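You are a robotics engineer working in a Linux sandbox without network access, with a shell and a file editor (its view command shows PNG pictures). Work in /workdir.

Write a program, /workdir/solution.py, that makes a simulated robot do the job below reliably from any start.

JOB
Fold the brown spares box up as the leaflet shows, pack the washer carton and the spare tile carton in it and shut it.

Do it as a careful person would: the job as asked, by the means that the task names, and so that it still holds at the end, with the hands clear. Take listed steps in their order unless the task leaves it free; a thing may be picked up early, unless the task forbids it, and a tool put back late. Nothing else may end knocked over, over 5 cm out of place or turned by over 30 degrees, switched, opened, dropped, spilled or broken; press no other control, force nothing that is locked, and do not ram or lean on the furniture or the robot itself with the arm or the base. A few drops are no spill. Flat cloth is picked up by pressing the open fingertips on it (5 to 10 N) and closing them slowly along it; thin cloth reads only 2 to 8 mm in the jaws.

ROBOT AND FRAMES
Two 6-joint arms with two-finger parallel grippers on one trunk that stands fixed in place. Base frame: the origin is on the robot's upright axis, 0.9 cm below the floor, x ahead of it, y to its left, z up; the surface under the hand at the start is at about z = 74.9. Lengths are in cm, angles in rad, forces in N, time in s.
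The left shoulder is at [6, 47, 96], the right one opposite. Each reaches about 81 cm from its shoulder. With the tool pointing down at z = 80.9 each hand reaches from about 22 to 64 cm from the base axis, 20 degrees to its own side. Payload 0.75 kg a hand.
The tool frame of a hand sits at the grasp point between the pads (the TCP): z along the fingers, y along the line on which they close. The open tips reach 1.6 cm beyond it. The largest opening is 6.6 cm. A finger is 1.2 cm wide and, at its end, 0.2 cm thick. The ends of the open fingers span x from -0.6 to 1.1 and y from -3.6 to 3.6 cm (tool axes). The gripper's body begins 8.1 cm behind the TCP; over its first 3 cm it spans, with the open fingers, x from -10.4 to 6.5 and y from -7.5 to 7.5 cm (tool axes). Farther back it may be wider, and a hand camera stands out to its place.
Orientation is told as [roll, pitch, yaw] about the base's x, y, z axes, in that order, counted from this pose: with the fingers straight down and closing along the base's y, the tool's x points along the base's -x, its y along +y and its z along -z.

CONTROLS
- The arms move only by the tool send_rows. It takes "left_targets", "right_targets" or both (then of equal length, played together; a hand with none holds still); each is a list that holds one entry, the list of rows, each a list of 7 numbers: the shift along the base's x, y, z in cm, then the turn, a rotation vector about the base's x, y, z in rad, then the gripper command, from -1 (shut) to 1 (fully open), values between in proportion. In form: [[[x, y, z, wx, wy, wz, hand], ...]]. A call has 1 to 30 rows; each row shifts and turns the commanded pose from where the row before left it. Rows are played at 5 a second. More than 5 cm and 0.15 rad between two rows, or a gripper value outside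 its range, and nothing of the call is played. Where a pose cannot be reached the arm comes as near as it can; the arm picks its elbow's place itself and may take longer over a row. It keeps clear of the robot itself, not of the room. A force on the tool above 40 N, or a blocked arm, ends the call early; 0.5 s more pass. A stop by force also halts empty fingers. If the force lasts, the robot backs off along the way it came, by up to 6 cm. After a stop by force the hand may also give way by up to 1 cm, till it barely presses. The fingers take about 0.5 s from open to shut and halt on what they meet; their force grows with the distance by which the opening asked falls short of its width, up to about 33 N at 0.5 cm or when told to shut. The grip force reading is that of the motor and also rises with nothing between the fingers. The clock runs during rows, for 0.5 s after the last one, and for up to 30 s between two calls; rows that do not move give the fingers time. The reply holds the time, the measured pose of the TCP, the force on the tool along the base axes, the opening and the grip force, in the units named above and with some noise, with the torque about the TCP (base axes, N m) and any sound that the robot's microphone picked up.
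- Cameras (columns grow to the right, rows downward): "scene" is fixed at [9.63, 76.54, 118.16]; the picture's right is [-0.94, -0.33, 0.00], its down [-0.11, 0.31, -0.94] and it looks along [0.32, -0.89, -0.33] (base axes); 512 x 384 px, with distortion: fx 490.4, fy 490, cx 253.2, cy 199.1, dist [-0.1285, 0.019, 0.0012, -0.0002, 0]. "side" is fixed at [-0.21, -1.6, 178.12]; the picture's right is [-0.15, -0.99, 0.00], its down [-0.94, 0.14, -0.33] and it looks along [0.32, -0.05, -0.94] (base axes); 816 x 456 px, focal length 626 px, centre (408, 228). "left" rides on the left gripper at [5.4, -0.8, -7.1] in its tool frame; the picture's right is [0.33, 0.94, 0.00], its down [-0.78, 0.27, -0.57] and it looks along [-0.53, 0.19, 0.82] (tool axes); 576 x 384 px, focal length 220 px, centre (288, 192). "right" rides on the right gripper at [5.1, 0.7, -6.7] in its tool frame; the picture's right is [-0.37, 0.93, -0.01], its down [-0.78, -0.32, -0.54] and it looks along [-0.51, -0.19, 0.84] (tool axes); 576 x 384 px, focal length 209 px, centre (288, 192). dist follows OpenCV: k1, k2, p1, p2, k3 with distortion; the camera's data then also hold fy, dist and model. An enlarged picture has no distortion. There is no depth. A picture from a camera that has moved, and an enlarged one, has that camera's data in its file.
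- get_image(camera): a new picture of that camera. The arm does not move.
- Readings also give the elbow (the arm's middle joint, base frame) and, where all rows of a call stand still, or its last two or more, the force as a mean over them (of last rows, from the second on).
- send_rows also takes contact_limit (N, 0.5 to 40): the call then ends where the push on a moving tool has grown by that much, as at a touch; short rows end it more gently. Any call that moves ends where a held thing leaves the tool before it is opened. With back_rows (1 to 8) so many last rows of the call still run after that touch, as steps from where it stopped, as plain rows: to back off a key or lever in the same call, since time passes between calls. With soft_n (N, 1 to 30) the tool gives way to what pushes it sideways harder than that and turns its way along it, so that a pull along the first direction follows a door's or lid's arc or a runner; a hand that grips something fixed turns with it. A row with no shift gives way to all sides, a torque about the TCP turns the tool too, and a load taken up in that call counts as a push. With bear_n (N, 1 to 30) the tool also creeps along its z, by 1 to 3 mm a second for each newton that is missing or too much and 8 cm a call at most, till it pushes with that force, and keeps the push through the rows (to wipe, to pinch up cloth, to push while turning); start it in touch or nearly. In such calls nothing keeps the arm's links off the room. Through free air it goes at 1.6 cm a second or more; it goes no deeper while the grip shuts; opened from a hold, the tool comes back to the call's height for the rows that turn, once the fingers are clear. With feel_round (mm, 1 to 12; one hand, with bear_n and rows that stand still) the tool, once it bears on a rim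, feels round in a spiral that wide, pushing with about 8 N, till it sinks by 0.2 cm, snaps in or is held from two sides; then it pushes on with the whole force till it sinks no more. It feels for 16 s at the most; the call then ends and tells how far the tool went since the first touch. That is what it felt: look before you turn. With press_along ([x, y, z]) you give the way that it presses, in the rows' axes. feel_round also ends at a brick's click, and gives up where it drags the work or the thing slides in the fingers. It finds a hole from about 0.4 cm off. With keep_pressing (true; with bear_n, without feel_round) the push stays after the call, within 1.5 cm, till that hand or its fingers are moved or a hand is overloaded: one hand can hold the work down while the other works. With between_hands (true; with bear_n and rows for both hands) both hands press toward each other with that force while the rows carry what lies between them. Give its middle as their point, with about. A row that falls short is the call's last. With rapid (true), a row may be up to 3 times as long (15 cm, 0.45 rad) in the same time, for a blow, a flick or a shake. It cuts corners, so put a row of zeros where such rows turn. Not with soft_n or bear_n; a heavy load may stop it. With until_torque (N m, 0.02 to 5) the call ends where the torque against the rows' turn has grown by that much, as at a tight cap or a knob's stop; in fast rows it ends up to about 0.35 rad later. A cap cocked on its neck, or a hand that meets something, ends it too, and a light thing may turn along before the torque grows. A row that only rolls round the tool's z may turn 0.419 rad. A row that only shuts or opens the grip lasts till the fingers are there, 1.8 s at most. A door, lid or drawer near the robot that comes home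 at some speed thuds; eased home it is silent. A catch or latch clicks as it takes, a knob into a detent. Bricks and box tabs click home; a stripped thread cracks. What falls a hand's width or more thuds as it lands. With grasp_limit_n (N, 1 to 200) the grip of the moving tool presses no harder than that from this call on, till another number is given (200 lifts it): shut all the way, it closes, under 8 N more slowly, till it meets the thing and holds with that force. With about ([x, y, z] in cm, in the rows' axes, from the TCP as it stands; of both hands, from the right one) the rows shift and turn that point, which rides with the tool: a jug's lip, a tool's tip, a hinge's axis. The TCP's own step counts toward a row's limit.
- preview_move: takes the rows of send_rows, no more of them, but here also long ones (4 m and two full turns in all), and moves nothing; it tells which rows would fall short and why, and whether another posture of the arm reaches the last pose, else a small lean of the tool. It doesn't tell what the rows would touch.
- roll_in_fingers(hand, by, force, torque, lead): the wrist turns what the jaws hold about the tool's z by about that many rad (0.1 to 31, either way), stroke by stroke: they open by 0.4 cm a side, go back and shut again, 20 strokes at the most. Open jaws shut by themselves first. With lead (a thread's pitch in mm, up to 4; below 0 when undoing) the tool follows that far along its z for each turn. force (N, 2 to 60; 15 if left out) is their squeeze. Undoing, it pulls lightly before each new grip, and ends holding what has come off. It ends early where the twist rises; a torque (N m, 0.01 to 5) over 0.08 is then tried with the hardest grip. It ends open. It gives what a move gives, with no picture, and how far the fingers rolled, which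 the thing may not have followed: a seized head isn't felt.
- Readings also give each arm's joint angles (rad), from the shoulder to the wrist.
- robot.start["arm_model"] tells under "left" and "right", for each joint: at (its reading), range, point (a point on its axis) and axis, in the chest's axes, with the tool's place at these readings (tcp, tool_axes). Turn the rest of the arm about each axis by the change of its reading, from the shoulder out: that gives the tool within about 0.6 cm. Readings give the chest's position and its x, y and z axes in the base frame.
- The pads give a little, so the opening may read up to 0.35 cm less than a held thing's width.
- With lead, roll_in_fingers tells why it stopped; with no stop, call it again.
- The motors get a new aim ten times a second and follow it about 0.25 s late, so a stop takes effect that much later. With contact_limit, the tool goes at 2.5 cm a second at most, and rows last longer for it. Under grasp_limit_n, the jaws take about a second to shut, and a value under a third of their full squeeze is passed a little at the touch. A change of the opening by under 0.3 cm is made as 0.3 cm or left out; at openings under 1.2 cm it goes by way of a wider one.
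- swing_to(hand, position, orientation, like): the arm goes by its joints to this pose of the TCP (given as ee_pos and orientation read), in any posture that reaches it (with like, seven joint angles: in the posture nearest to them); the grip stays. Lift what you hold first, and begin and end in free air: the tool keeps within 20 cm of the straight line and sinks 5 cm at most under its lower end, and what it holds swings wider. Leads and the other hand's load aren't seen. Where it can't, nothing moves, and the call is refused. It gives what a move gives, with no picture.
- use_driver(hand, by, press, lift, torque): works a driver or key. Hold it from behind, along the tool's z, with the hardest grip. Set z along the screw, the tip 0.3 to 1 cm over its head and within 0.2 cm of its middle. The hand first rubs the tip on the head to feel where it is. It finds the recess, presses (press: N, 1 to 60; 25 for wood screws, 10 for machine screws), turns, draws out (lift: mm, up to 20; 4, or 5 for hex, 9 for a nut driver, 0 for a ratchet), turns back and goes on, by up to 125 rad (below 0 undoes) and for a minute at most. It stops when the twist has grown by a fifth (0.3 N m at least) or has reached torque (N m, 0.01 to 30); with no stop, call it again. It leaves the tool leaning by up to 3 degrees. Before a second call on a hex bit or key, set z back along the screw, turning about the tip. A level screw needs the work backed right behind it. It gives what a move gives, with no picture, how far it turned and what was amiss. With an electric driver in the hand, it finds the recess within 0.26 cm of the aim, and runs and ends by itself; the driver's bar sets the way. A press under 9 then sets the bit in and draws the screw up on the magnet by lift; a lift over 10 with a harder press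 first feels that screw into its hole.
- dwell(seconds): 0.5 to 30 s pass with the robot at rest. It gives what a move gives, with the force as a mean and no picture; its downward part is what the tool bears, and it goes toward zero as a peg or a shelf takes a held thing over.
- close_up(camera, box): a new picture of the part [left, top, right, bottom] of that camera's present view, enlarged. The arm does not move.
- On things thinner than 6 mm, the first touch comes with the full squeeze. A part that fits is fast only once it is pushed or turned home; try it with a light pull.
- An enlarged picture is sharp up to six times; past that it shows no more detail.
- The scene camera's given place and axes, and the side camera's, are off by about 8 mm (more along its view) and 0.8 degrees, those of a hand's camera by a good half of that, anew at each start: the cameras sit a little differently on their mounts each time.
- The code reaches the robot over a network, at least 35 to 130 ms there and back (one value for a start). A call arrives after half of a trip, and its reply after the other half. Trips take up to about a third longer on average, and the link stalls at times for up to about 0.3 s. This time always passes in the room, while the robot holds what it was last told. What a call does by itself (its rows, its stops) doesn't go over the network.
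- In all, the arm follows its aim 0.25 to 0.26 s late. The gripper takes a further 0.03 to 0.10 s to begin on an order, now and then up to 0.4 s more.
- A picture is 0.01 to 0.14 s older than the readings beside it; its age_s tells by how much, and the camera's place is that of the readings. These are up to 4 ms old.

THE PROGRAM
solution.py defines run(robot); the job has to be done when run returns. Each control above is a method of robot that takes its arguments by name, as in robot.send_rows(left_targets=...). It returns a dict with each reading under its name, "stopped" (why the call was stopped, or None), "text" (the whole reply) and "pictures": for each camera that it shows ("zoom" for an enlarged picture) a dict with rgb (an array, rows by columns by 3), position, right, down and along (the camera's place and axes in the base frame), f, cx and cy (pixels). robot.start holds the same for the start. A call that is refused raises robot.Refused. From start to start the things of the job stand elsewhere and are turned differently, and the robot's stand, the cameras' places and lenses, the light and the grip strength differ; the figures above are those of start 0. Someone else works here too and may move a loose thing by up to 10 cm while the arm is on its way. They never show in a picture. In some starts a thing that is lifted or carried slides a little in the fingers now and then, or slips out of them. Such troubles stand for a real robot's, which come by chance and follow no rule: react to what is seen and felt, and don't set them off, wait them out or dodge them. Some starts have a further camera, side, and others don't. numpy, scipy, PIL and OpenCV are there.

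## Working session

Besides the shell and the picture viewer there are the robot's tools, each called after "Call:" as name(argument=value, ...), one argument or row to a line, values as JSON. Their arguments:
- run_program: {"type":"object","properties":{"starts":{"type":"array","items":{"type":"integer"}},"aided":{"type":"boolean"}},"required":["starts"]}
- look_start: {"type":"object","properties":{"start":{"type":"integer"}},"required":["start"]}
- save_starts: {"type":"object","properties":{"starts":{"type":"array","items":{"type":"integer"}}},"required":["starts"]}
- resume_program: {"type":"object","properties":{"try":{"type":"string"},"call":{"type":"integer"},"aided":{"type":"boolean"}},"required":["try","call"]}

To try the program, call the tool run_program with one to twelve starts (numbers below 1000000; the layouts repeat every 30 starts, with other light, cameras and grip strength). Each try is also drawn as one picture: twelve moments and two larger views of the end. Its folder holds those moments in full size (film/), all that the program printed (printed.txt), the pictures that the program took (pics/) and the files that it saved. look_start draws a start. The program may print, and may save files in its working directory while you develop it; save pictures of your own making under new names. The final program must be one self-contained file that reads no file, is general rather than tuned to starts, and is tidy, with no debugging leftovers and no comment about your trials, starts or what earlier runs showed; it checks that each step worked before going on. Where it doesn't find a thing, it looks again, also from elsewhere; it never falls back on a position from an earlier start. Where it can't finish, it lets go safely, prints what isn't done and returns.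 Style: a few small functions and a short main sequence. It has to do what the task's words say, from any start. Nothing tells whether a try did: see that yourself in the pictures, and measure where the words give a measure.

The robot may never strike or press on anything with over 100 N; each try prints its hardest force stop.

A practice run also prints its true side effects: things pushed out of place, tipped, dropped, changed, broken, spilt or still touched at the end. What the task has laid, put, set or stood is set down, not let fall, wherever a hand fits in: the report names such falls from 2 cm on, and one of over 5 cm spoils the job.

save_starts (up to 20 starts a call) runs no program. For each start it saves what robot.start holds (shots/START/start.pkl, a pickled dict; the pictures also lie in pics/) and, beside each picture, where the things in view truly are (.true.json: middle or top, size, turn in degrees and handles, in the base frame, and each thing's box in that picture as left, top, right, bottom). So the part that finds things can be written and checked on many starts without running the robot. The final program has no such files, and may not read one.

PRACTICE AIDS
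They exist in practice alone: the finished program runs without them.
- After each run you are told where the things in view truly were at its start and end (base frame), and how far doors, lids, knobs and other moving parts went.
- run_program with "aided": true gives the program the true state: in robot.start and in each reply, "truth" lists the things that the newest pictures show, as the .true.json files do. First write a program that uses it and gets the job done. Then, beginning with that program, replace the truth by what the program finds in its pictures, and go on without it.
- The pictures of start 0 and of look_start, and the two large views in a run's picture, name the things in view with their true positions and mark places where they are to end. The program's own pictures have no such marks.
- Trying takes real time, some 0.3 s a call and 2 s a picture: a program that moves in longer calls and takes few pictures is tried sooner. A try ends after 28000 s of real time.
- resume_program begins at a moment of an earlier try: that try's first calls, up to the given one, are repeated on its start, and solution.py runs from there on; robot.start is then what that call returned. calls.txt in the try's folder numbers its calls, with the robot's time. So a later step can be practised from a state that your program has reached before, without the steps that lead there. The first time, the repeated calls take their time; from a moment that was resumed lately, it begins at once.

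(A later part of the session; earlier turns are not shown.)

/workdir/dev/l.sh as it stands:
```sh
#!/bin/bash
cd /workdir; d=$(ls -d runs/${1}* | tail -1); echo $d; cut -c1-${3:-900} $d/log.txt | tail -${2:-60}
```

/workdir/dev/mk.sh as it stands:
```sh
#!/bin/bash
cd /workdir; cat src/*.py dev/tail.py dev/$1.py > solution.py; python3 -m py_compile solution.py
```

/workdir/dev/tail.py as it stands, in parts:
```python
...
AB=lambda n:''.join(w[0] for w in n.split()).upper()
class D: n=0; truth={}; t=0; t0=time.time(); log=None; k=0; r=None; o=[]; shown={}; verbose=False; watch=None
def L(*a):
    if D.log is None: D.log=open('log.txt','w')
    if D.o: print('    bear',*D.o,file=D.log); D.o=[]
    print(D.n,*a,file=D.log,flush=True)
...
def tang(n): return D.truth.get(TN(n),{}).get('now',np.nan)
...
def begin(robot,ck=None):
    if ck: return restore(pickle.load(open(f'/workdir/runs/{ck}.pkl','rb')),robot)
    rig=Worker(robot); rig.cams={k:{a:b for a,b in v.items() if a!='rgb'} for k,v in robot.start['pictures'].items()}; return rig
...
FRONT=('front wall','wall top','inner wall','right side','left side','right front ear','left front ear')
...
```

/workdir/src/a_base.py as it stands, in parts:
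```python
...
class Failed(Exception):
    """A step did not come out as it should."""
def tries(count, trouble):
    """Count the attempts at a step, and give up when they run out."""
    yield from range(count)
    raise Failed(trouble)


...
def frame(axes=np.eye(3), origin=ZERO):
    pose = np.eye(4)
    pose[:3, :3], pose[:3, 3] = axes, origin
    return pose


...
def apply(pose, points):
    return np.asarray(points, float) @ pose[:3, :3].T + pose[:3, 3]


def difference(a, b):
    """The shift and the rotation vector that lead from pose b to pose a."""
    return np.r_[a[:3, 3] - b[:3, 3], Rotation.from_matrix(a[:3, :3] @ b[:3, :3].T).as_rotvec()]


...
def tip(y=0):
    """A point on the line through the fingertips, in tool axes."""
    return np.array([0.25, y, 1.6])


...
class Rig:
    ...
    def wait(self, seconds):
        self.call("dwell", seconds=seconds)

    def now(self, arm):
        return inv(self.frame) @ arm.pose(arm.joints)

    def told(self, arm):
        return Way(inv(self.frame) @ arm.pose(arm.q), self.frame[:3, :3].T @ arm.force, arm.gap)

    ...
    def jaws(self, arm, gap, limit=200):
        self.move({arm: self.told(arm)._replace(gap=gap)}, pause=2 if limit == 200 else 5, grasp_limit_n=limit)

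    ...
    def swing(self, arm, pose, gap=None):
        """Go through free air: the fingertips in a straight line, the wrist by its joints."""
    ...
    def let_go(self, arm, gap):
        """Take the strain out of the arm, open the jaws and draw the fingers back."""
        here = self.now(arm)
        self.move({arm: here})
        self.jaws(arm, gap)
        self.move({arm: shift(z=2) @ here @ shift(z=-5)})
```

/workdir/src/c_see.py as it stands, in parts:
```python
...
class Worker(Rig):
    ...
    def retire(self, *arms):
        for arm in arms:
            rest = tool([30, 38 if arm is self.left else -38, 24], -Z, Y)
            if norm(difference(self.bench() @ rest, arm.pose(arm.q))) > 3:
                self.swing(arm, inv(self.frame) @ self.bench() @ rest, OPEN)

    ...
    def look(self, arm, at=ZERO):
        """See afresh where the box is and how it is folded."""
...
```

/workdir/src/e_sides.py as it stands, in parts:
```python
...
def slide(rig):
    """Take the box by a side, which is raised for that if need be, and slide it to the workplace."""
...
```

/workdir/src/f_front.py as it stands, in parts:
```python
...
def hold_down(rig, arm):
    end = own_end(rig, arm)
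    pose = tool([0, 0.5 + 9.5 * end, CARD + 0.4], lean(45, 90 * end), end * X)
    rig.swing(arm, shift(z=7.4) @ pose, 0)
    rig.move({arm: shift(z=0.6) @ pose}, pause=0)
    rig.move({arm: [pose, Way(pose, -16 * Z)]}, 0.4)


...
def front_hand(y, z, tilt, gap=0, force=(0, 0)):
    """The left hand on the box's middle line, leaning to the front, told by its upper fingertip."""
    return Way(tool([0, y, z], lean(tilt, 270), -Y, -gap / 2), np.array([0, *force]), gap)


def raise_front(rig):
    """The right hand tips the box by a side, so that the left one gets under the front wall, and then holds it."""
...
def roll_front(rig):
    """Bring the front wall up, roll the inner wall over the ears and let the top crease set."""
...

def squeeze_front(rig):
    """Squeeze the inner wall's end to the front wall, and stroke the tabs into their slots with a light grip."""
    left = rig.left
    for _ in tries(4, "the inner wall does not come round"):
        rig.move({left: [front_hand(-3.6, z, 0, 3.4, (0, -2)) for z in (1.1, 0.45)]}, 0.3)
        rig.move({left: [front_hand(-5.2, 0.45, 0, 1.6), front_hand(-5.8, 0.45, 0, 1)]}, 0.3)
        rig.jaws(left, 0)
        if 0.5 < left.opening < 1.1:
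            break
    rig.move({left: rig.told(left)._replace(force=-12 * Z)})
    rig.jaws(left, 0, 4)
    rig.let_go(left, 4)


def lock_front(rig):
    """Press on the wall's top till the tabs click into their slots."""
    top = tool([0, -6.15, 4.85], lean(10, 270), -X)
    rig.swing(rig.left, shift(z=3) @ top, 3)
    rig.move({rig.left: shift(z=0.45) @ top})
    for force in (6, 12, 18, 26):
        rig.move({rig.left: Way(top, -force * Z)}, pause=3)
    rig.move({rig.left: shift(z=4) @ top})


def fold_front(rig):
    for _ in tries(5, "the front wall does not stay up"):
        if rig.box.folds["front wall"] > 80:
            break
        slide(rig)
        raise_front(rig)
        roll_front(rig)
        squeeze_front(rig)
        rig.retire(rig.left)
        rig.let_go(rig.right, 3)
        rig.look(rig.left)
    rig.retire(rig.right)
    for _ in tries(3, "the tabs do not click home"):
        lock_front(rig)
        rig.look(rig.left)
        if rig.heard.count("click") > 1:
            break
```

Call:
resume_program(
  try="099_start148",
  call=456,
  aided=true,
)

```text
start 148: the program ran to its end; ended at 1331 s after 30 calls; force stops 0; side effects: spares box front is still touched; spares box inner is still touched; spares box right side is still touched; picture: runs/100_start148/film.png
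truly, at the start (base frame, cm): brown spares box middle [41.6, -27.1, 74.5], turned -124.0 degrees; washer carton middle [44.8, 4.1, 75.4], turned 160.0 degrees; brown spares box inside top [41.7, -27.2, 74.7], turned -124.0 degrees; spare tile carton middle [40.7, -6.2, 75.3], turned -49.0 degrees; brown spares box left front ear middle [39.6, -13.7, 74.5], turned to -0.0 degrees (shut 90.0, open 0.0); brown spares box right front ear middle [28.5, -30.1, 74.5], turned to -0.0 degrees (shut 90.0, open 0.0); brown spares box right side middle [36.0, -35.3, 74.5], turned to -0.0 degrees (shut 90.0, open 0.0); brown spares box front wall middle [34.2, -22.0, 74.5], turned to -0.0 degrees (shut 90.0, open 0.0); brown spares box wall top middle [32.1, -20.6, 74.5], turned to -0.0 degrees (shut 90.0, open 0.0); brown spares box inner wall middle [30.0, -19.2, 74.5], turned to 0.0 degrees (shut 90.0, open 0.0); leaflet middle [64.7, 2.9, 87.7], turned -101.0 degrees; brown spares box right back ear middle [43.4, -40.2, 74.5], turned to 0.0 degrees (shut 90.0, open 0.0); brown spares box back wall middle [49.0, -32.1, 74.5], turned to -0.0 degrees (shut 90.0, open 0.0); brown spares box left side middle [47.2, -18.9, 74.5], turned to -0.0 degrees (shut 90.0, open 0.0); valve housing middle [33.8, -51.4, 77.5], turned -118.0 degrees; brown spares box left back ear middle [54.5, -23.8, 74.5], turned to 0.0 degrees (shut 90.0, open 0.0)
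truly, at the end (base frame, cm): brown spares box middle [34.6, 0.0, 74.6], turned 180.0 degrees; washer carton middle [34.2, 26.7, 75.4], turned 172.0 degrees; brown spares box inside top [34.6, -0.1, 74.7], turned 180.0 degrees; spare tile carton middle [43.5, 25.2, 75.3], turned -22.0 degrees; brown spares box inner wall middle [34.6, 6.1, 76.9], turned to 100.2 degrees (shut 90.0, open 0.0); brown spares box front wall middle [34.7, 6.7, 76.8], turned to 89.6 degrees (shut 90.0, open 0.0); brown spares box right side middle [27.0, 0.1, 76.8], turned to 89.9 degrees (shut 90.0, open 0.0); brown spares box wall top middle [34.7, 6.4, 79.1], turned to 80.3 degrees (shut 90.0, open 0.0); brown spares box left front ear middle [39.5, 6.4, 76.9], turned to 89.6 degrees (shut 90.0, open 0.0); brown spares box right front ear middle [29.9, 6.4, 76.8], turned to 89.6 degrees (shut 90.0, open 0.0); brown spares box right back ear middle [29.5, -6.5, 76.8], turned to 85.4 degrees (shut 90.0, open 0.0); brown spares box left side middle [42.3, 0.0, 76.8], turned to 88.7 degrees (shut 90.0, open 0.0); brown spares box back wall middle [34.6, -8.9, 74.6], turned to -0.2 degrees (shut 90.0, open 0.0); brown spares box left back ear middle [39.8, -6.6, 76.9], turned to 82.5 degrees (shut 90.0, open 0.0); brown spares box right lid wing middle [25.6, -17.5, 74.6], turned to 0.6 degrees (shut 90.0, open 0.0); brown spares box lid middle [34.5, -17.3, 74.6], turned to 0.0 degrees (shut 90.0, open 0.0)
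truly, parts that move: brown spares box left front ear turns from 90 (shut) to 0 (open) degrees: -0 at the start, -12.4 to 139.7 on the way, 89.6 at the end; brown spares box right front ear turns from 90 (shut) to 0 (open) degrees: -0 at the start, -0.6 to 145 on the way, 89.6 at the end; brown spares box right side turns from 90 (shut) to 0 (open) degrees: -0 at the start, -0 to 134.5 on the way, 89.9 at the end; brown spares box front wall turns from 90 (shut) to 0 (open) degrees: -0 at the start, -0 to 91 on the way, 89.6 at the end; brown spares box wall top turns from 90 (shut) to 0 (open) degrees: -0 at the start, -0 to 98.1 on the way, 80.3 at the end; brown spares box inner wall turns from 90 (shut) to 0 (open) degrees: 0 at the start, 0 to 110 on the way, 100.2 at the end; brown spares box right back ear turns from 90 (shut) to 0 (open) degrees: 0 at the start, -0.6 to 144.1 on the way, 85.4 at the end; brown spares box back wall turns from 90 (shut) to 0 (open) degrees: -0 at the start, -0.8 to 12.8 on the way, -0.2 at the end
```

```bash
cd /workdir && dev/l.sh 100 40 220
```

```text
runs/100_start148
456 raise_front t=0/900
463   jaws r 0 18 -> 0.2 22.6 [1.22 1.28 2.1 ] [-0.26  0.04 -0.03] 
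466 roll_front t=1289/932
470 CK rolled FW=90 WT=98 IW=38 RS=90 LS=90 RFE=90 LFE=90 RBE=85 LBE=83 RW=1 t=1311/967
471      [34.6  0.  74.5] FW=90.5 WT=98.0 IW=54.1 RFE=89.9 LFE=89.9 [ 0.22 -5.27  0.31][ 0.22  0.03 -0.14][-0.1 -0.3  0.2][1. 1. 2.] 3.37 0.6
472      [34.5  0.2 74.5] FW=88.9 WT=97.1 IW=60.7 RFE=89.5 LFE=89.6 [ 0.4  -5.39  0.24][ 0.4   0.26 -0.21][ 0.3 -0.2 -0. ][-2.  7.  1.] 2.58 3.0
473      [34.5  0.2 74.5] FW=88.6 WT=80.1 IW=86.7 RFE=89.5 LFE=89.5 [ 0.42 -5.69  0.22][ 0.42  0.31 -0.23][ 0.4  0.1 -0.1][-3.  7. -1.] 1.88 10.3
474   !! stopped stopped in row 2 (left hand): the held thing left the tool; the commanded pose is now the measured one
475      [34.5  0.1 74.6] FW=89.5 WT=70.9 IW=105.4 RFE=89.6 LFE=89.6 [ 0.15 -6.01  0.55][0.15 0.14 0.1 ][0.3 0.2 0. ][-1.  3. -3.] 1.22 0.4
476      [34.5  0.1 74.6] FW=89.6 WT=70.9 IW=105.7 RFE=89.6 LFE=89.6 [-0.11 -5.98  0.84][-0.11  0.32  0.39][ 0.7  0.3 -0.2][-0.  2.  0.] 1.14 4.5
477   jaws l 0 200 -> 0.84 18.2 [-1.64  3.92 -0.7 ] [-0.22  0.26  0.42] WT=70
477     full [34.6  0.  74.6] FW=90.0 WT=70.1 IW=110.0 RFE=89.6 LFE=89.6 [-0.22 -6.04  0.87][-0.22  0.26  0.42][ 0.7  0.4 -0.3][-2.  4. -1.] 0.84 18.2
479     1.0 [34.6  0.1 74.6] FW=89.7 WT=73.7 IW=105.0 RFE=89.6 LFE=89.6 [-0.33 -6.01  0.95][-0.33  0.29  0.5 ][ 0.8  0.6 -0.4][-2.  3. -0.] 1.03 0.8
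480     1.3 [34.6  0.1 74.6] FW=89.5 WT=76.3 IW=102.5 RFE=89.6 LFE=89.6 [-0.29 -6.07  0.95][-0.29  0.23  0.5 ][ 0.7  0.4 -0.4][ 0.  1. -1.] 1.33 0.2
481      [34.6  0.1 74.6] FW=89.5 WT=77.0 IW=101.8 RFE=89.6 LFE=89.6 [-0.27 -6.09  1.08][-0.27  0.21  0.28][ 0.6  0.4 -0.4][-2.  2. -3.] 1.33 0.1
482      [34.6  0.1 74.6] FW=89.5 WT=77.5 IW=101.4 RFE=89.6 LFE=89.6 [-0.24 -6.17  1.43][-0.24  0.13  0.23][ 0.4  0.3 -0.4][-1.  2. -3.] 1.33 0.1
483      [34.6  0.1 74.6] FW=89.5 WT=78.0 IW=100.9 RFE=89.6 LFE=89.6 [-0.18 -6.19  1.8 ][-0.18  0.11  0.2 ][ 0.4  0.3 -0.4][-1.  0. -2.] 1.33 0.1
484   jaws l 0 6 -> 0.89 8.8 [-1.97  2.33  0.4 ] [-0.34  0.27  0.25] WT=79
484     light [34.6  0.  74.6] FW=89.6 WT=78.6 IW=101.8 RFE=89.6 LFE=89.6 [-0.34 -6.03  1.85][-0.34  0.27  0.25][ 0.7  0.6 -0.3][-2.  2.  0.] 0.89 8.8
485      [34.6  0.  74.6] FW=89.6 WT=79.9 IW=100.5 RFE=89.6 LFE=89.6 [-0.33 -6.06  1.77][-0.33  0.24  0.57][ 0.8  0.6 -0.3][-1.  1.  9.] 0.89 9.1
486   !! heard click, click
486      [34.6  0.  74.6] FW=89.6 WT=80.3 IW=100.2 RFE=89.6 LFE=89.6 [-0.36 -6.06  1.6 ][-0.36  0.24  0.8 ][ 0.8  0.6 -0.3][-0. -0. 13.] 0.91 9.4
486 END FW=90 WT=80 IW=100 RS=90 LS=89 RFE=90 LFE=90 RBE=85 LBE=82 RW=1 t=1331/1004
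```

```bash
cd /workdir && sed -n '/^class Worker/,/^def get_bearings/p' src/c_see.py; cat src/z_main.py; sed -n '/^def raise_back/,/^def start_wing/p' src/g_lid.py; sed -n '/^def fold_lid/,/^def stow/p' src/g_lid.py | head -40
```

```text
class Worker(Rig):
    """The arms together with what their cameras have seen."""

    def __init__(self, robot):
        super().__init__(robot)
        self.box = Box(self.arms)
        self.surveys = {arm: [] for arm in self.arms}

    def bench(self):
        return shift(z=self.box.pose[2, 3])

    def reaches(self, arm, pose, bend=BENT):
        """Whether the hand gets to a pose clear of the trunk and the joints' ends, the elbow bent by so many rad."""
        pose = self.frame @ pose
        q = arm.posture(pose) if apply(pose, HAND_HULL[:-1])[:, 0].min() > TRUNK else None
        return q is not None and q[2] > bend and abs(q - arm.range.T).min() > bend / 10

    def other(self, arm):
        return self.left if arm is self.right else self.right

    def either_way(self, arm, poses, bend=BENT):
        """No turn or a half turn of the hand, whichever reaches the poses with the straighter wrist, or None."""
        flips = [flip for flip in (np.eye(4), turn(Z, 180, tip())) if all(self.reaches(arm, pose @ flip, bend) for pose in poses)]
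        return min(flips, key=lambda flip: abs(arm.posture(self.frame @ poses[0] @ flip)[5]), default=None)

    def retire(self, *arms):
        for arm in arms:
            rest = tool([30, 38 if arm is self.left else -38, 24], -Z, Y)
            if norm(difference(self.bench() @ rest, arm.pose(arm.q))) > 3:
                self.swing(arm, inv(self.frame) @ self.bench() @ rest, OPEN)

    def view(self, arm):
        return View(arm, self.call("get_image", camera=arm.name)["pictures"][arm.name])

    def views(self, arm, spot, stances):
        """Pictures of a spot on the bench, each from as near to its stance as the hand can safely get."""
        for distance, tilt, toward, roll in stances:
            self.retire(self.other(arm))
            self.frame = self.bench()
            for x, y in sorted(product(range(24, 48, 2), range(-34, 35, 2)), key=lambda place: norm(np.subtract(place, spot[:2]))):
                pose = shift(x, y) @ turn(Z, heading(arm.points[0] - [x, y, 0]) + toward) @ turn(Y, tilt) \
                    @ turn(Z, roll - toward) @ shift(x=2.5, z=distance) @ turn(X, 180)
                ahead, _, up = apply(pose, HAND_HULL).T
                if all(ahead < 46 + 0.6 * up) and all((ahead > TRUNK + 3) | (up > 26)) and self.reaches(arm, pose):
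                    self.swing(arm, pose, OPEN)
                    yield self.view(arm)
                    break

    def overhead(self, arm, spot, height):
        rolls = (115, 0, -115) if arm.q[5] < 0 else (-115, 0, 115)
        return list(self.views(arm, spot, [(height, 0, 0, roll) for roll in rolls]))

    def survey(self, arm):
        self.surveys[arm] = self.overhead(arm, (37, 8 if arm is self.left else -20), 20)
        return self.surveys[arm]

    def find_box(self):
        for arm in (self.right, self.left, self.right):
            if self.box.find(self.survey(arm)):
                return
        raise Failed("the box is not to be seen")

    def calibrate(self, arm, first=()):
        """Look at the blank from many sides, to learn where the hand truly is."""
        for view in chain(first, self.views(arm, self.box.pose[:3, 3], LEANING_STANCES)):
            fit = self.box.fit([view], 30)
            if sound(fit):
                self.box.adopt(fit)
            elif fit.good + fit.bad > 80:
                self.find_box()

    def look(self, arm, at=ZERO):
        """See afresh where the box is and how it is folded."""
        for _ in tries(3, "the box does not look as it should"):
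            height = max(12, np.vstack(self.box.shape())[:, 2].max() + 6)
            if self.box.follow(self.overhead(arm, apply(self.box.pose, at), height)):
                break
            self.find_box()
        self.frame = self.box.pose

    def release(self):
        """Set down what is held and take both hands off the work."""
        self.frame = self.bench()
        for arm in self.arms:
            height = apply(self.now(arm), tip())[2]
            with suppress(Failed):
                if arm.opening > arm.gap + 2:
                    self.move({arm: shift(z=0.6 - height) @ self.now(arm)}, 0.5, contact_limit=8)
            with suppress(Failed):
                if height < 19:
                    self.let_go(arm, min(OPEN, arm.opening + 2))
                self.retire(arm)
        if self.box.folds["flap"] > TUCKED:
            self.box.expect("lid", 80)
        elif self.box.folds["back wall"] > 25:
            self.box.expect("back wall", 40)
            self.box.expect("lid", self.box.folds["lid"] / 3)


def get_bearings(rig):


# ---------------------------------------------------------------- the job

STEPS = [("finding the box", get_bearings), ("making room", clear_workplace), ("folding the sides up", fold_sides),
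         ("folding the ears in", fold_ears), ("locking the front wall", fold_front),
         ("folding the back wall, wings and flap", fold_lid), ("packing the cartons", pack), ("shutting the lid", shut)]


def carry_out(rig, step):
    """Do a step; when it goes wrong, let go, look and start it again. Gives what went wrong last, or None."""
    for attempt in range(4):
        try:
            if attempt and step is not get_bearings:
                rig.look(rig.right)
            return step(rig)
        except (Failed, rig.robot.Refused) as error:
            trouble = str(error)
            rig.release()
    return trouble


def run(robot):
    rig = Worker(robot)
    for done, (_, step) in enumerate(STEPS):
        trouble = carry_out(rig, step)
        if trouble:
            print(f"Not done: {'; '.join(name for name, _ in STEPS[done:])} ({trouble}).")
            return
    print("The box is folded, packed and shut.")
def raise_back(rig):
    """Fold the back wall up by the lid, and let it sink to where it stands by itself."""
    left, right = rig.arms
    back = rig.box.folds["back wall"]
    tilt = max(0, 26 - back)
    rig.retire(right)
    tip_box(rig, tilt)
    box = rig.now(left) @ inv(FRONT_GRIP)
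    rig.swing(right, box @ lid_grip(30, back - 3), OPEN)
    rig.move({right: box @ lid_grip(20.5, back - 3)})
    rig.grasp(right, "lid")
    rig.box.expect("back wall", 40)
    shares = np.linspace(0.1, 1, 10)
    tilts = tilt * np.maximum(0, 1 - 2 * shares)
    rig.move({left: [Way(tipped(tilt - 3 * share) @ FRONT_GRIP, -8 * Z * (tilt == 0)) for tilt, share in zip(tilts, shares)],
              right: [tipped(tilt) @ lid_grip(20.5, back + share * (88 - back)) for tilt, share in zip(tilts, shares)]})
    rig.move({right: [lid_grip(20.5, angle) for angle in (72, 56, 42)]})


def start_wing(rig, name):
def fold_lid(rig):
    if rig.box.folds["flap"] < 20:
        raise_back(rig)
        for name in WINGS:
            if rig.box.folds[name] < 20:
                start_wing(rig, name)
        fold_flap(rig)
        rig.let_go(rig.left, 3)
        rig.look(rig.right, 11 * Y)
    for name in WINGS:
        for attempt in tries(5, f"the {name} does not stay in"):
            if rig.box.folds[name] > 90 - attempt / 2:
                break
            pinch_fold(rig, rig.right, name, 3.65, 164 + 3 * attempt, 36)
            rig.box.expect("back wall", 5, 4)
            rig.look(rig.right, 11 * Y)


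# ---------------------------------------------------------------- packing

def stow(rig, arm, grip, place, side):
```

```bash
cd /workdir && python - <<'E'
s=open('src/f_front.py').read()
i=s.index('def squeeze_front')
s=s[:i]+'''def squeeze_front(rig):
    """Squeeze the inner wall's end round to the front wall, with the fingertips just over the floor."""
    left = rig.left
    for _ in tries(3, "the inner wall does not come round"):
        rig.move({left: [front_hand(-3.6, z, 0, 3.4, (0, -2)) for z in (1.1, 0.45)]}, 0.3)
        rig.move({left: [front_hand(-5.2, 0.45, 0, 1.6), front_hand(-5.8, 0.45, 0, 1)]}, 0.3)
        rig.jaws(left, 0)
        if 0.5 < left.opening < 1.1:
            break


def lock_front(rig):
    """Ease the grip so that the tabs sink into their slots, and stroke the wall down till both have clicked."""
    left = rig.left
    for attempt in tries(6, "the tabs do not click home"):
        rig.jaws(left, 1)
        rig.wait(2)
        if rig.heard.count("click") > 1:
            break
        rig.move({left: [front_hand(-5.6, z, 0, 1.4) for z in (1, 2.2)]}, 0.3)
        rig.jaws(left, 0, 10 + 3 * attempt)
        rig.move({left: front_hand(-6.25, 1.2, 0, 0, (0, -16 - 2 * attempt))}, 0.2, pause=3)
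        rig.move({left: rig.now(left)})
    rig.let_go(left, 4)


def fold_front(rig):
    if rig.box.folds["front wall"] < 80:
        slide(rig)
        raise_front(rig)
        roll_front(rig)
    else:
        hold_down(rig, rig.right)
        rig.swing(rig.left, front_hand(-3.6, 7, 0, 5).pose, 5)
    squeeze_front(rig)
    lock_front(rig)
    rig.retire(rig.left)
    rig.let_go(rig.right, 3)
    rig.look(rig.left)
    if rig.box.folds["front wall"] < 80:
        raise Failed("the front wall does not stay up")
'''
open('src/f_front.py','w').write(s)
E
cat > dev/g31.py <<'E'
def st(rig,tag=''):
    a=rig.left; t=D.truth.get('brown spares box',{}); e=difference(rig.now(a),rig.told(a).pose)
    L('   ',tag,np.array(t.get('centre',[0,0,0])[:3]),*[f'{AB(x)}={tang(x):.1f}' for x in FRONT[:3]],f'{apply(rig.now(a),tip()).round(2)}{(apply(rig.now(a),tip())-apply(rig.told(a).pose,tip())).round(2)}{(rig.frame[:3,:3].T@a.felt).round()} {a.opening} {D.r["left_gripper_force"]}')
def watch(rig,name):
    f=globals()[name]
    def g(rig):
        mv=rig.move
        def move(*a,**k): mv(*a,**k); st(rig)
        rig.move=move
        try: f(rig)
        finally: del rig.move
    globals()[name]=g
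def go(robot):
    rig=begin(robot,open('/workdir/dev/ck').read().strip()+'/ck_fold_ears'); left=rig.left
    watch(rig,'lock_front')
    fold_front(rig)
E
echo 099_start148 > dev/ck; dev/mk.sh g31
```

```text
(no output)
```

Call:
resume_program(
  try="099_start148",
  call=456,
  aided=true,
)

```text
start 148: the program ran to its end; ended at 1391 s after 44 calls; force stops 0; side effects: none; picture: runs/101_start148/film.png
truly, at the start (base frame, cm): brown spares box middle [41.6, -27.1, 74.5], turned -124.0 degrees; washer carton middle [44.8, 4.1, 75.4], turned 160.0 degrees; brown spares box inside top [41.7, -27.2, 74.7], turned -124.0 degrees; spare tile carton middle [40.7, -6.2, 75.3], turned -49.0 degrees; brown spares box left front ear middle [39.6, -13.7, 74.5], turned to -0.0 degrees (shut 90.0, open 0.0); brown spares box right front ear middle [28.5, -30.1, 74.5], turned to -0.0 degrees (shut 90.0, open 0.0); brown spares box right side middle [36.0, -35.3, 74.5], turned to -0.0 degrees (shut 90.0, open 0.0); brown spares box front wall middle [34.2, -22.0, 74.5], turned to -0.0 degrees (shut 90.0, open 0.0); brown spares box wall top middle [32.1, -20.6, 74.5], turned to -0.0 degrees (shut 90.0, open 0.0); brown spares box inner wall middle [30.0, -19.2, 74.5], turned to 0.0 degrees (shut 90.0, open 0.0); leaflet middle [64.7, 2.9, 87.7], turned -101.0 degrees; brown spares box right back ear middle [43.4, -40.2, 74.5], turned to 0.0 degrees (shut 90.0, open 0.0); brown spares box back wall middle [49.0, -32.1, 74.5], turned to -0.0 degrees (shut 90.0, open 0.0); brown spares box left side middle [47.2, -18.9, 74.5], turned to -0.0 degrees (shut 90.0, open 0.0); valve housing middle [33.8, -51.4, 77.5], turned -118.0 degrees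; brown spares box left back ear middle [54.5, -23.8, 74.5], turned to 0.0 degrees (shut 90.0, open 0.0)
truly, at the end (base frame, cm): brown spares box middle [34.4, 0.3, 74.5], turned -179.0 degrees; washer carton middle [34.2, 26.7, 75.4], turned 172.0 degrees; brown spares box inside top [34.4, 0.1, 74.7], turned -179.0 degrees; spare tile carton middle [43.5, 25.2, 75.3], turned -22.0 degrees; brown spares box right back ear middle [29.4, -6.3, 76.8], turned to 85.4 degrees (shut 90.0, open 0.0); brown spares box right side middle [26.7, 0.2, 76.8], turned to 90.1 degrees (shut 90.0, open 0.0); brown spares box wall top middle [34.3, 6.7, 79.1], turned to 80.2 degrees (shut 90.0, open 0.0); brown spares box left back ear middle [39.7, -6.3, 76.8], turned to 82.5 degrees (shut 90.0, open 0.0); brown spares box inner wall middle [34.3, 6.3, 76.9], turned to 98.7 degrees (shut 90.0, open 0.0); brown spares box right front ear middle [29.5, 6.6, 76.8], turned to 89.6 degrees (shut 90.0, open 0.0); brown spares box front wall middle [34.3, 7.0, 76.8], turned to 89.4 degrees (shut 90.0, open 0.0); brown spares box back wall middle [34.5, -8.6, 74.5], turned to -0.2 degrees (shut 90.0, open 0.0); brown spares box left side middle [42.1, 0.4, 76.8], turned to 88.7 degrees (shut 90.0, open 0.0); brown spares box left front ear middle [39.1, 6.7, 76.9], turned to 89.6 degrees (shut 90.0, open 0.0); brown spares box lid middle [34.6, -17.0, 74.5], turned to 0.1 degrees (shut 90.0, open 0.0); brown spares box right lid wing middle [25.8, -17.4, 74.6], turned to 0.5 degrees (shut 90.0, open 0.0)
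truly, parts that move: brown spares box left front ear turns from 90 (shut) to 0 (open) degrees: -0 at the start, -0 to 98.4 on the way, 89.6 at the end; brown spares box right front ear turns from 90 (shut) to 0 (open) degrees: -0 at the start, -0 to 101.4 on the way, 89.6 at the end; brown spares box right side turns from 90 (shut) to 0 (open) degrees: -0 at the start, -0 to 91.7 on the way, 90.1 at the end; brown spares box front wall turns from 90 (shut) to 0 (open) degrees: -0 at the start, -0 to 91.1 on the way, 89.4 at the end; brown spares box wall top turns from 90 (shut) to 0 (open) degrees: -0 at the start, -0 to 98.1 on the way, 80.2 at the end; brown spares box inner wall turns from 90 (shut) to 0 (open) degrees: 0 at the start, 0 to 109.8 on the way, 98.7 at the end; brown spares box right back ear turns from 90 (shut) to 0 (open) degrees: 0 at the start, 0 to 85.6 on the way, 85.4 at the end; brown spares box back wall turns from 90 (shut) to 0 (open) degrees: -0 at the start, -0.4 to 12.8 on the way, -0.2 at the end
```

```bash
cd /workdir && dev/l.sh 101 40 220 | grep -v ' jaws '; echo 099_start147 > dev/ck
```

```text
runs/101_start148
456 raise_front t=0/0
466 roll_front t=1289/34
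470 squeeze_front t=1312/69
473 lock_front t=1316/78
474      [34.4  0.2 74.5] FW=89.6 WT=70.1 IW=106.4 [ 0.33 -6.14  0.24][ 0.33  0.16 -0.21][-2.  6. -0.] 1.14 6.2
476      [34.4  0.3 74.8] FW=89.5 WT=70.9 IW=105.2 [ 0.27 -6.37  1.77][ 0.27 -0.07 -0.43][ 0.  1. -3.] 1.46 0.7
477      [34.4  0.3 74.8] FW=89.9 WT=71.3 IW=108.8 [ 0.31 -6.37  1.82][ 0.31 -0.07 -0.38][0. 2. 1.] 0.86 15.6
478   !! heard click, click
478      [34.4  0.3 74.5] FW=89.8 WT=80.2 IW=100.3 [ 0.22 -6.34  1.29][ 0.22 -0.09  0.09][ 1.  0. 21.] 0.87 15.0
479      [34.4  0.3 74.5] FW=89.7 WT=80.2 IW=100.2 [ 0.24 -6.33  1.28][ 0.02  0.01 -0.  ][-2.  5.  0.] 0.87 15.0
480      [34.4  0.3 74.5] FW=89.5 WT=80.3 IW=99.6 [ 0.26 -6.35  1.25][ 0.04 -0.01 -0.03][-2.  3. -1.] 0.98 1.0
482      [34.4  0.3 74.5] FW=89.5 WT=80.3 IW=99.6 [ 0.26 -6.35  1.25][-0.  0. -0.][-1.  3. -3.] 0.98 1.1
483      [34.4  0.3 74.5] FW=89.4 WT=80.2 IW=98.7 [ 0.39 -6.45  0.93][ 0.13 -0.1  -0.32][-3.  4. -1.] 3.98 0.1
484      [34.3  0.3 74.5] FW=89.4 WT=80.2 IW=98.7 [ 0.47 -6.55  7.94][ 0.21 -0.17 -0.32][-0. -1. -3.] 3.98 0.0
500   look l (34.8,0.7,-179) moved 0.2,-0.0,0 fit 268/0/2 FW=91/89 WT=82/80 IW=97/99 RS=90/90 LS=89/89 RFE=90/90 LFE=90/90 RBE=86/85 LBE=83/82
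500 END FW=89 WT=80 IW=99 RS=90 LS=89 RFE=90 LFE=90 RBE=85 LBE=82 t=1391/155
```

Call:
resume_program(
  try="099_start147",
  call=453,
  aided=true,
)

```text
start 147: the program ran to its end; ended at 1402 s after 44 calls; force stops 0; side effects: none; picture: runs/102_start147/film.png
truly, at the start (base frame, cm): brown spares box middle [46.3, -20.1, 74.4], turned -110.0 degrees; washer carton middle [32.5, -2.6, 75.1], turned 179.0 degrees; brown spares box inside top [46.4, -20.2, 74.5], turned -110.0 degrees; spare tile carton middle [48.1, 4.5, 75.2], turned -101.0 degrees; brown spares box right front ear middle [34.3, -26.4, 74.4], turned to -0.0 degrees (shut 90.0, open 0.0); brown spares box front wall middle [37.9, -17.1, 74.4], turned to -0.0 degrees (shut 90.0, open 0.0); brown spares box wall top middle [35.4, -16.3, 74.4], turned to -0.0 degrees (shut 90.0, open 0.0); brown spares box inner wall middle [33.0, -15.4, 74.4], turned to 0.0 degrees (shut 90.0, open 0.0); brown spares box right side middle [43.0, -29.5, 74.4], turned to -0.0 degrees (shut 90.0, open 0.0); brown spares box left front ear middle [40.9, -7.7, 74.4], turned to -0.0 degrees (shut 90.0, open 0.0); brown spares box left side middle [49.6, -10.8, 74.4], turned to -0.0 degrees (shut 90.0, open 0.0); brown spares box right back ear middle [51.3, -32.4, 74.4], turned to 0.0 degrees (shut 90.0, open 0.0); brown spares box back wall middle [54.7, -23.1, 74.4], turned to -0.0 degrees (shut 90.0, open 0.0); brown spares box left back ear middle [57.9, -13.8, 74.4], turned to 0.0 degrees (shut 90.0, open 0.0); brown spares box right lid wing middle [59.9, -34.4, 74.4], turned to 0.0 degrees (shut 90.0, open 0.0); plunger tube middle [48.6, -49.2, 78.2], turned -117.0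 degrees
truly, at the end (base frame, cm): brown spares box middle [34.3, 0.9, 74.4], turned -179.0 degrees; washer carton middle [39.3, 28.2, 75.1], turned -148.0 degrees; brown spares box inside top [34.3, 0.7, 74.5], turned -179.0 degrees; spare tile carton middle [47.3, 24.4, 75.2], turned -85.0 degrees; brown spares box right back ear middle [29.3, -5.6, 76.5], turned to 86.8 degrees (shut 90.0, open 0.0); brown spares box wall top middle [34.2, 7.2, 78.9], turned to 80.3 degrees (shut 90.0, open 0.0); brown spares box right side middle [26.7, 0.8, 76.6], turned to 91.7 degrees (shut 90.0, open 0.0); brown spares box left back ear middle [39.5, -5.7, 76.7], turned to 82.5 degrees (shut 90.0, open 0.0); brown spares box inner wall middle [34.2, 6.9, 76.8], turned to 98.6 degrees (shut 90.0, open 0.0); brown spares box left side middle [42.0, 1.0, 76.6], turned to 88.7 degrees (shut 90.0, open 0.0); brown spares box back wall middle [34.4, -8.0, 74.4], turned to 0.0 degrees (shut 90.0, open 0.0); brown spares box front wall middle [34.2, 7.6, 76.6], turned to 89.4 degrees (shut 90.0, open 0.0); brown spares box right front ear middle [29.5, 7.2, 76.5], turned to 89.6 degrees (shut 90.0, open 0.0); brown spares box left front ear middle [39.1, 7.3, 76.7], turned to 89.6 degrees (shut 90.0, open 0.0); brown spares box lid middle [34.5, -16.4, 74.4], turned to -0.0 degrees (shut 90.0, open 0.0); brown spares box right lid wing middle [25.6, -16.8, 74.4], turned to 0.1 degrees (shut 90.0, open 0.0)
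truly, parts that move: brown spares box right front ear turns from 90 (shut) to 0 (open) degrees: -0 at the start, -0 to 143.2 on the way, 89.6 at the end; brown spares box front wall turns from 90 (shut) to 0 (open) degrees: -0 at the start, -0 to 91.4 on the way, 89.4 at the end; brown spares box wall top turns from 90 (shut) to 0 (open) degrees: -0 at the start, -0 to 97.3 on the way, 80.3 at the end; brown spares box inner wall turns from 90 (shut) to 0 (open) degrees: 0 at the start, 0 to 110 on the way, 98.6 at the end; brown spares box right side turns from 90 (shut) to 0 (open) degrees: -0 at the start, -0 to 127.4 on the way, 91.7 at the end; brown spares box left front ear turns from 90 (shut) to 0 (open) degrees: -0 at the start, -9 to 139.6 on the way, 89.6 at the end; brown spares box left side turns from 90 (shut) to 0 (open) degrees: -0 at the start, -0 to 138.7 on the way, 88.7 at the end; brown spares box right back ear turns from 90 (shut) to 0 (open) degrees: 0 at the start, 0 to 146.4 on the way, 86.8 at the end
```

```bash
cd /workdir && dev/l.sh 102 40 220 | grep -v ' jaws '
```

```text
runs/102_start147
453 raise_front t=0/924
463 roll_front t=1301/956
467 squeeze_front t=1323/990
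470 lock_front t=1328/999
471      [34.4  0.7 74.4] FW=89.7 WT=75.9 IW=103.7 [ 0.42 -6.04  0.28][ 0.42  0.26 -0.17][-1.  3. -1.] 0.99 2.1
473      [34.3  0.9 74.6] FW=89.5 WT=79.8 IW=99.1 [ 0.26 -6.25  1.78][ 0.26  0.05 -0.42][-1.  2. -3.] 1.28 0.1
474   !! heard click, click
474      [34.3  0.9 74.6] FW=89.7 WT=80.5 IW=100.0 [ 0.27 -6.25  1.79][ 0.27  0.05 -0.41][ 1.  1. -0.] 0.88 12.6
475      [34.3  0.9 74.4] FW=89.8 WT=80.5 IW=100.0 [ 0.17 -6.23  1.09][ 0.17  0.03 -0.11][-0.  1. 19.] 0.88 12.9
476      [34.3  0.9 74.4] FW=89.9 WT=80.5 IW=100.0 [ 0.18 -6.23  1.07][ 0.01 -0.01 -0.02][ 1. -3.  2.] 0.86 12.1
477      [34.3  0.8 74.4] FW=89.5 WT=80.3 IW=98.6 [ 0.1  -6.13  1.07][-0.07  0.1  -0.03][-1. -1. -0.] 1.03 1.7
479      [34.3  0.8 74.4] FW=89.5 WT=80.3 IW=98.6 [ 0.07 -6.11  1.02][-0.03  0.01 -0.05][ 3. -6.  3.] 1.05 2.3
480      [34.3  0.8 74.4] FW=89.4 WT=80.3 IW=98.6 [ 0.14 -5.96  0.96][ 0.04  0.15 -0.11][ 0. -3.  1.] 4.05 0.0
481      [34.3  0.8 74.4] FW=89.4 WT=80.3 IW=98.6 [ 0.33 -5.91  7.56][ 0.21  0.16 -0.51][-0. -1. -2.] 4.05 0.0
497   unsound left 3 190 75 4
497   look l (33.8,0.7,-180) moved 0.4,0.1,-0 fit 240/48/1 FW=90/89 WT=82/80 IW=97/99 RS=89/92 LS=89/89 RFE=90/90 LFE=90/90 RBE=80/87 LBE=83/82
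497 END FW=89 WT=80 IW=99 RS=92 LS=89 RFE=90 LFE=90 RBE=87 LBE=82 t=1402/1074
```

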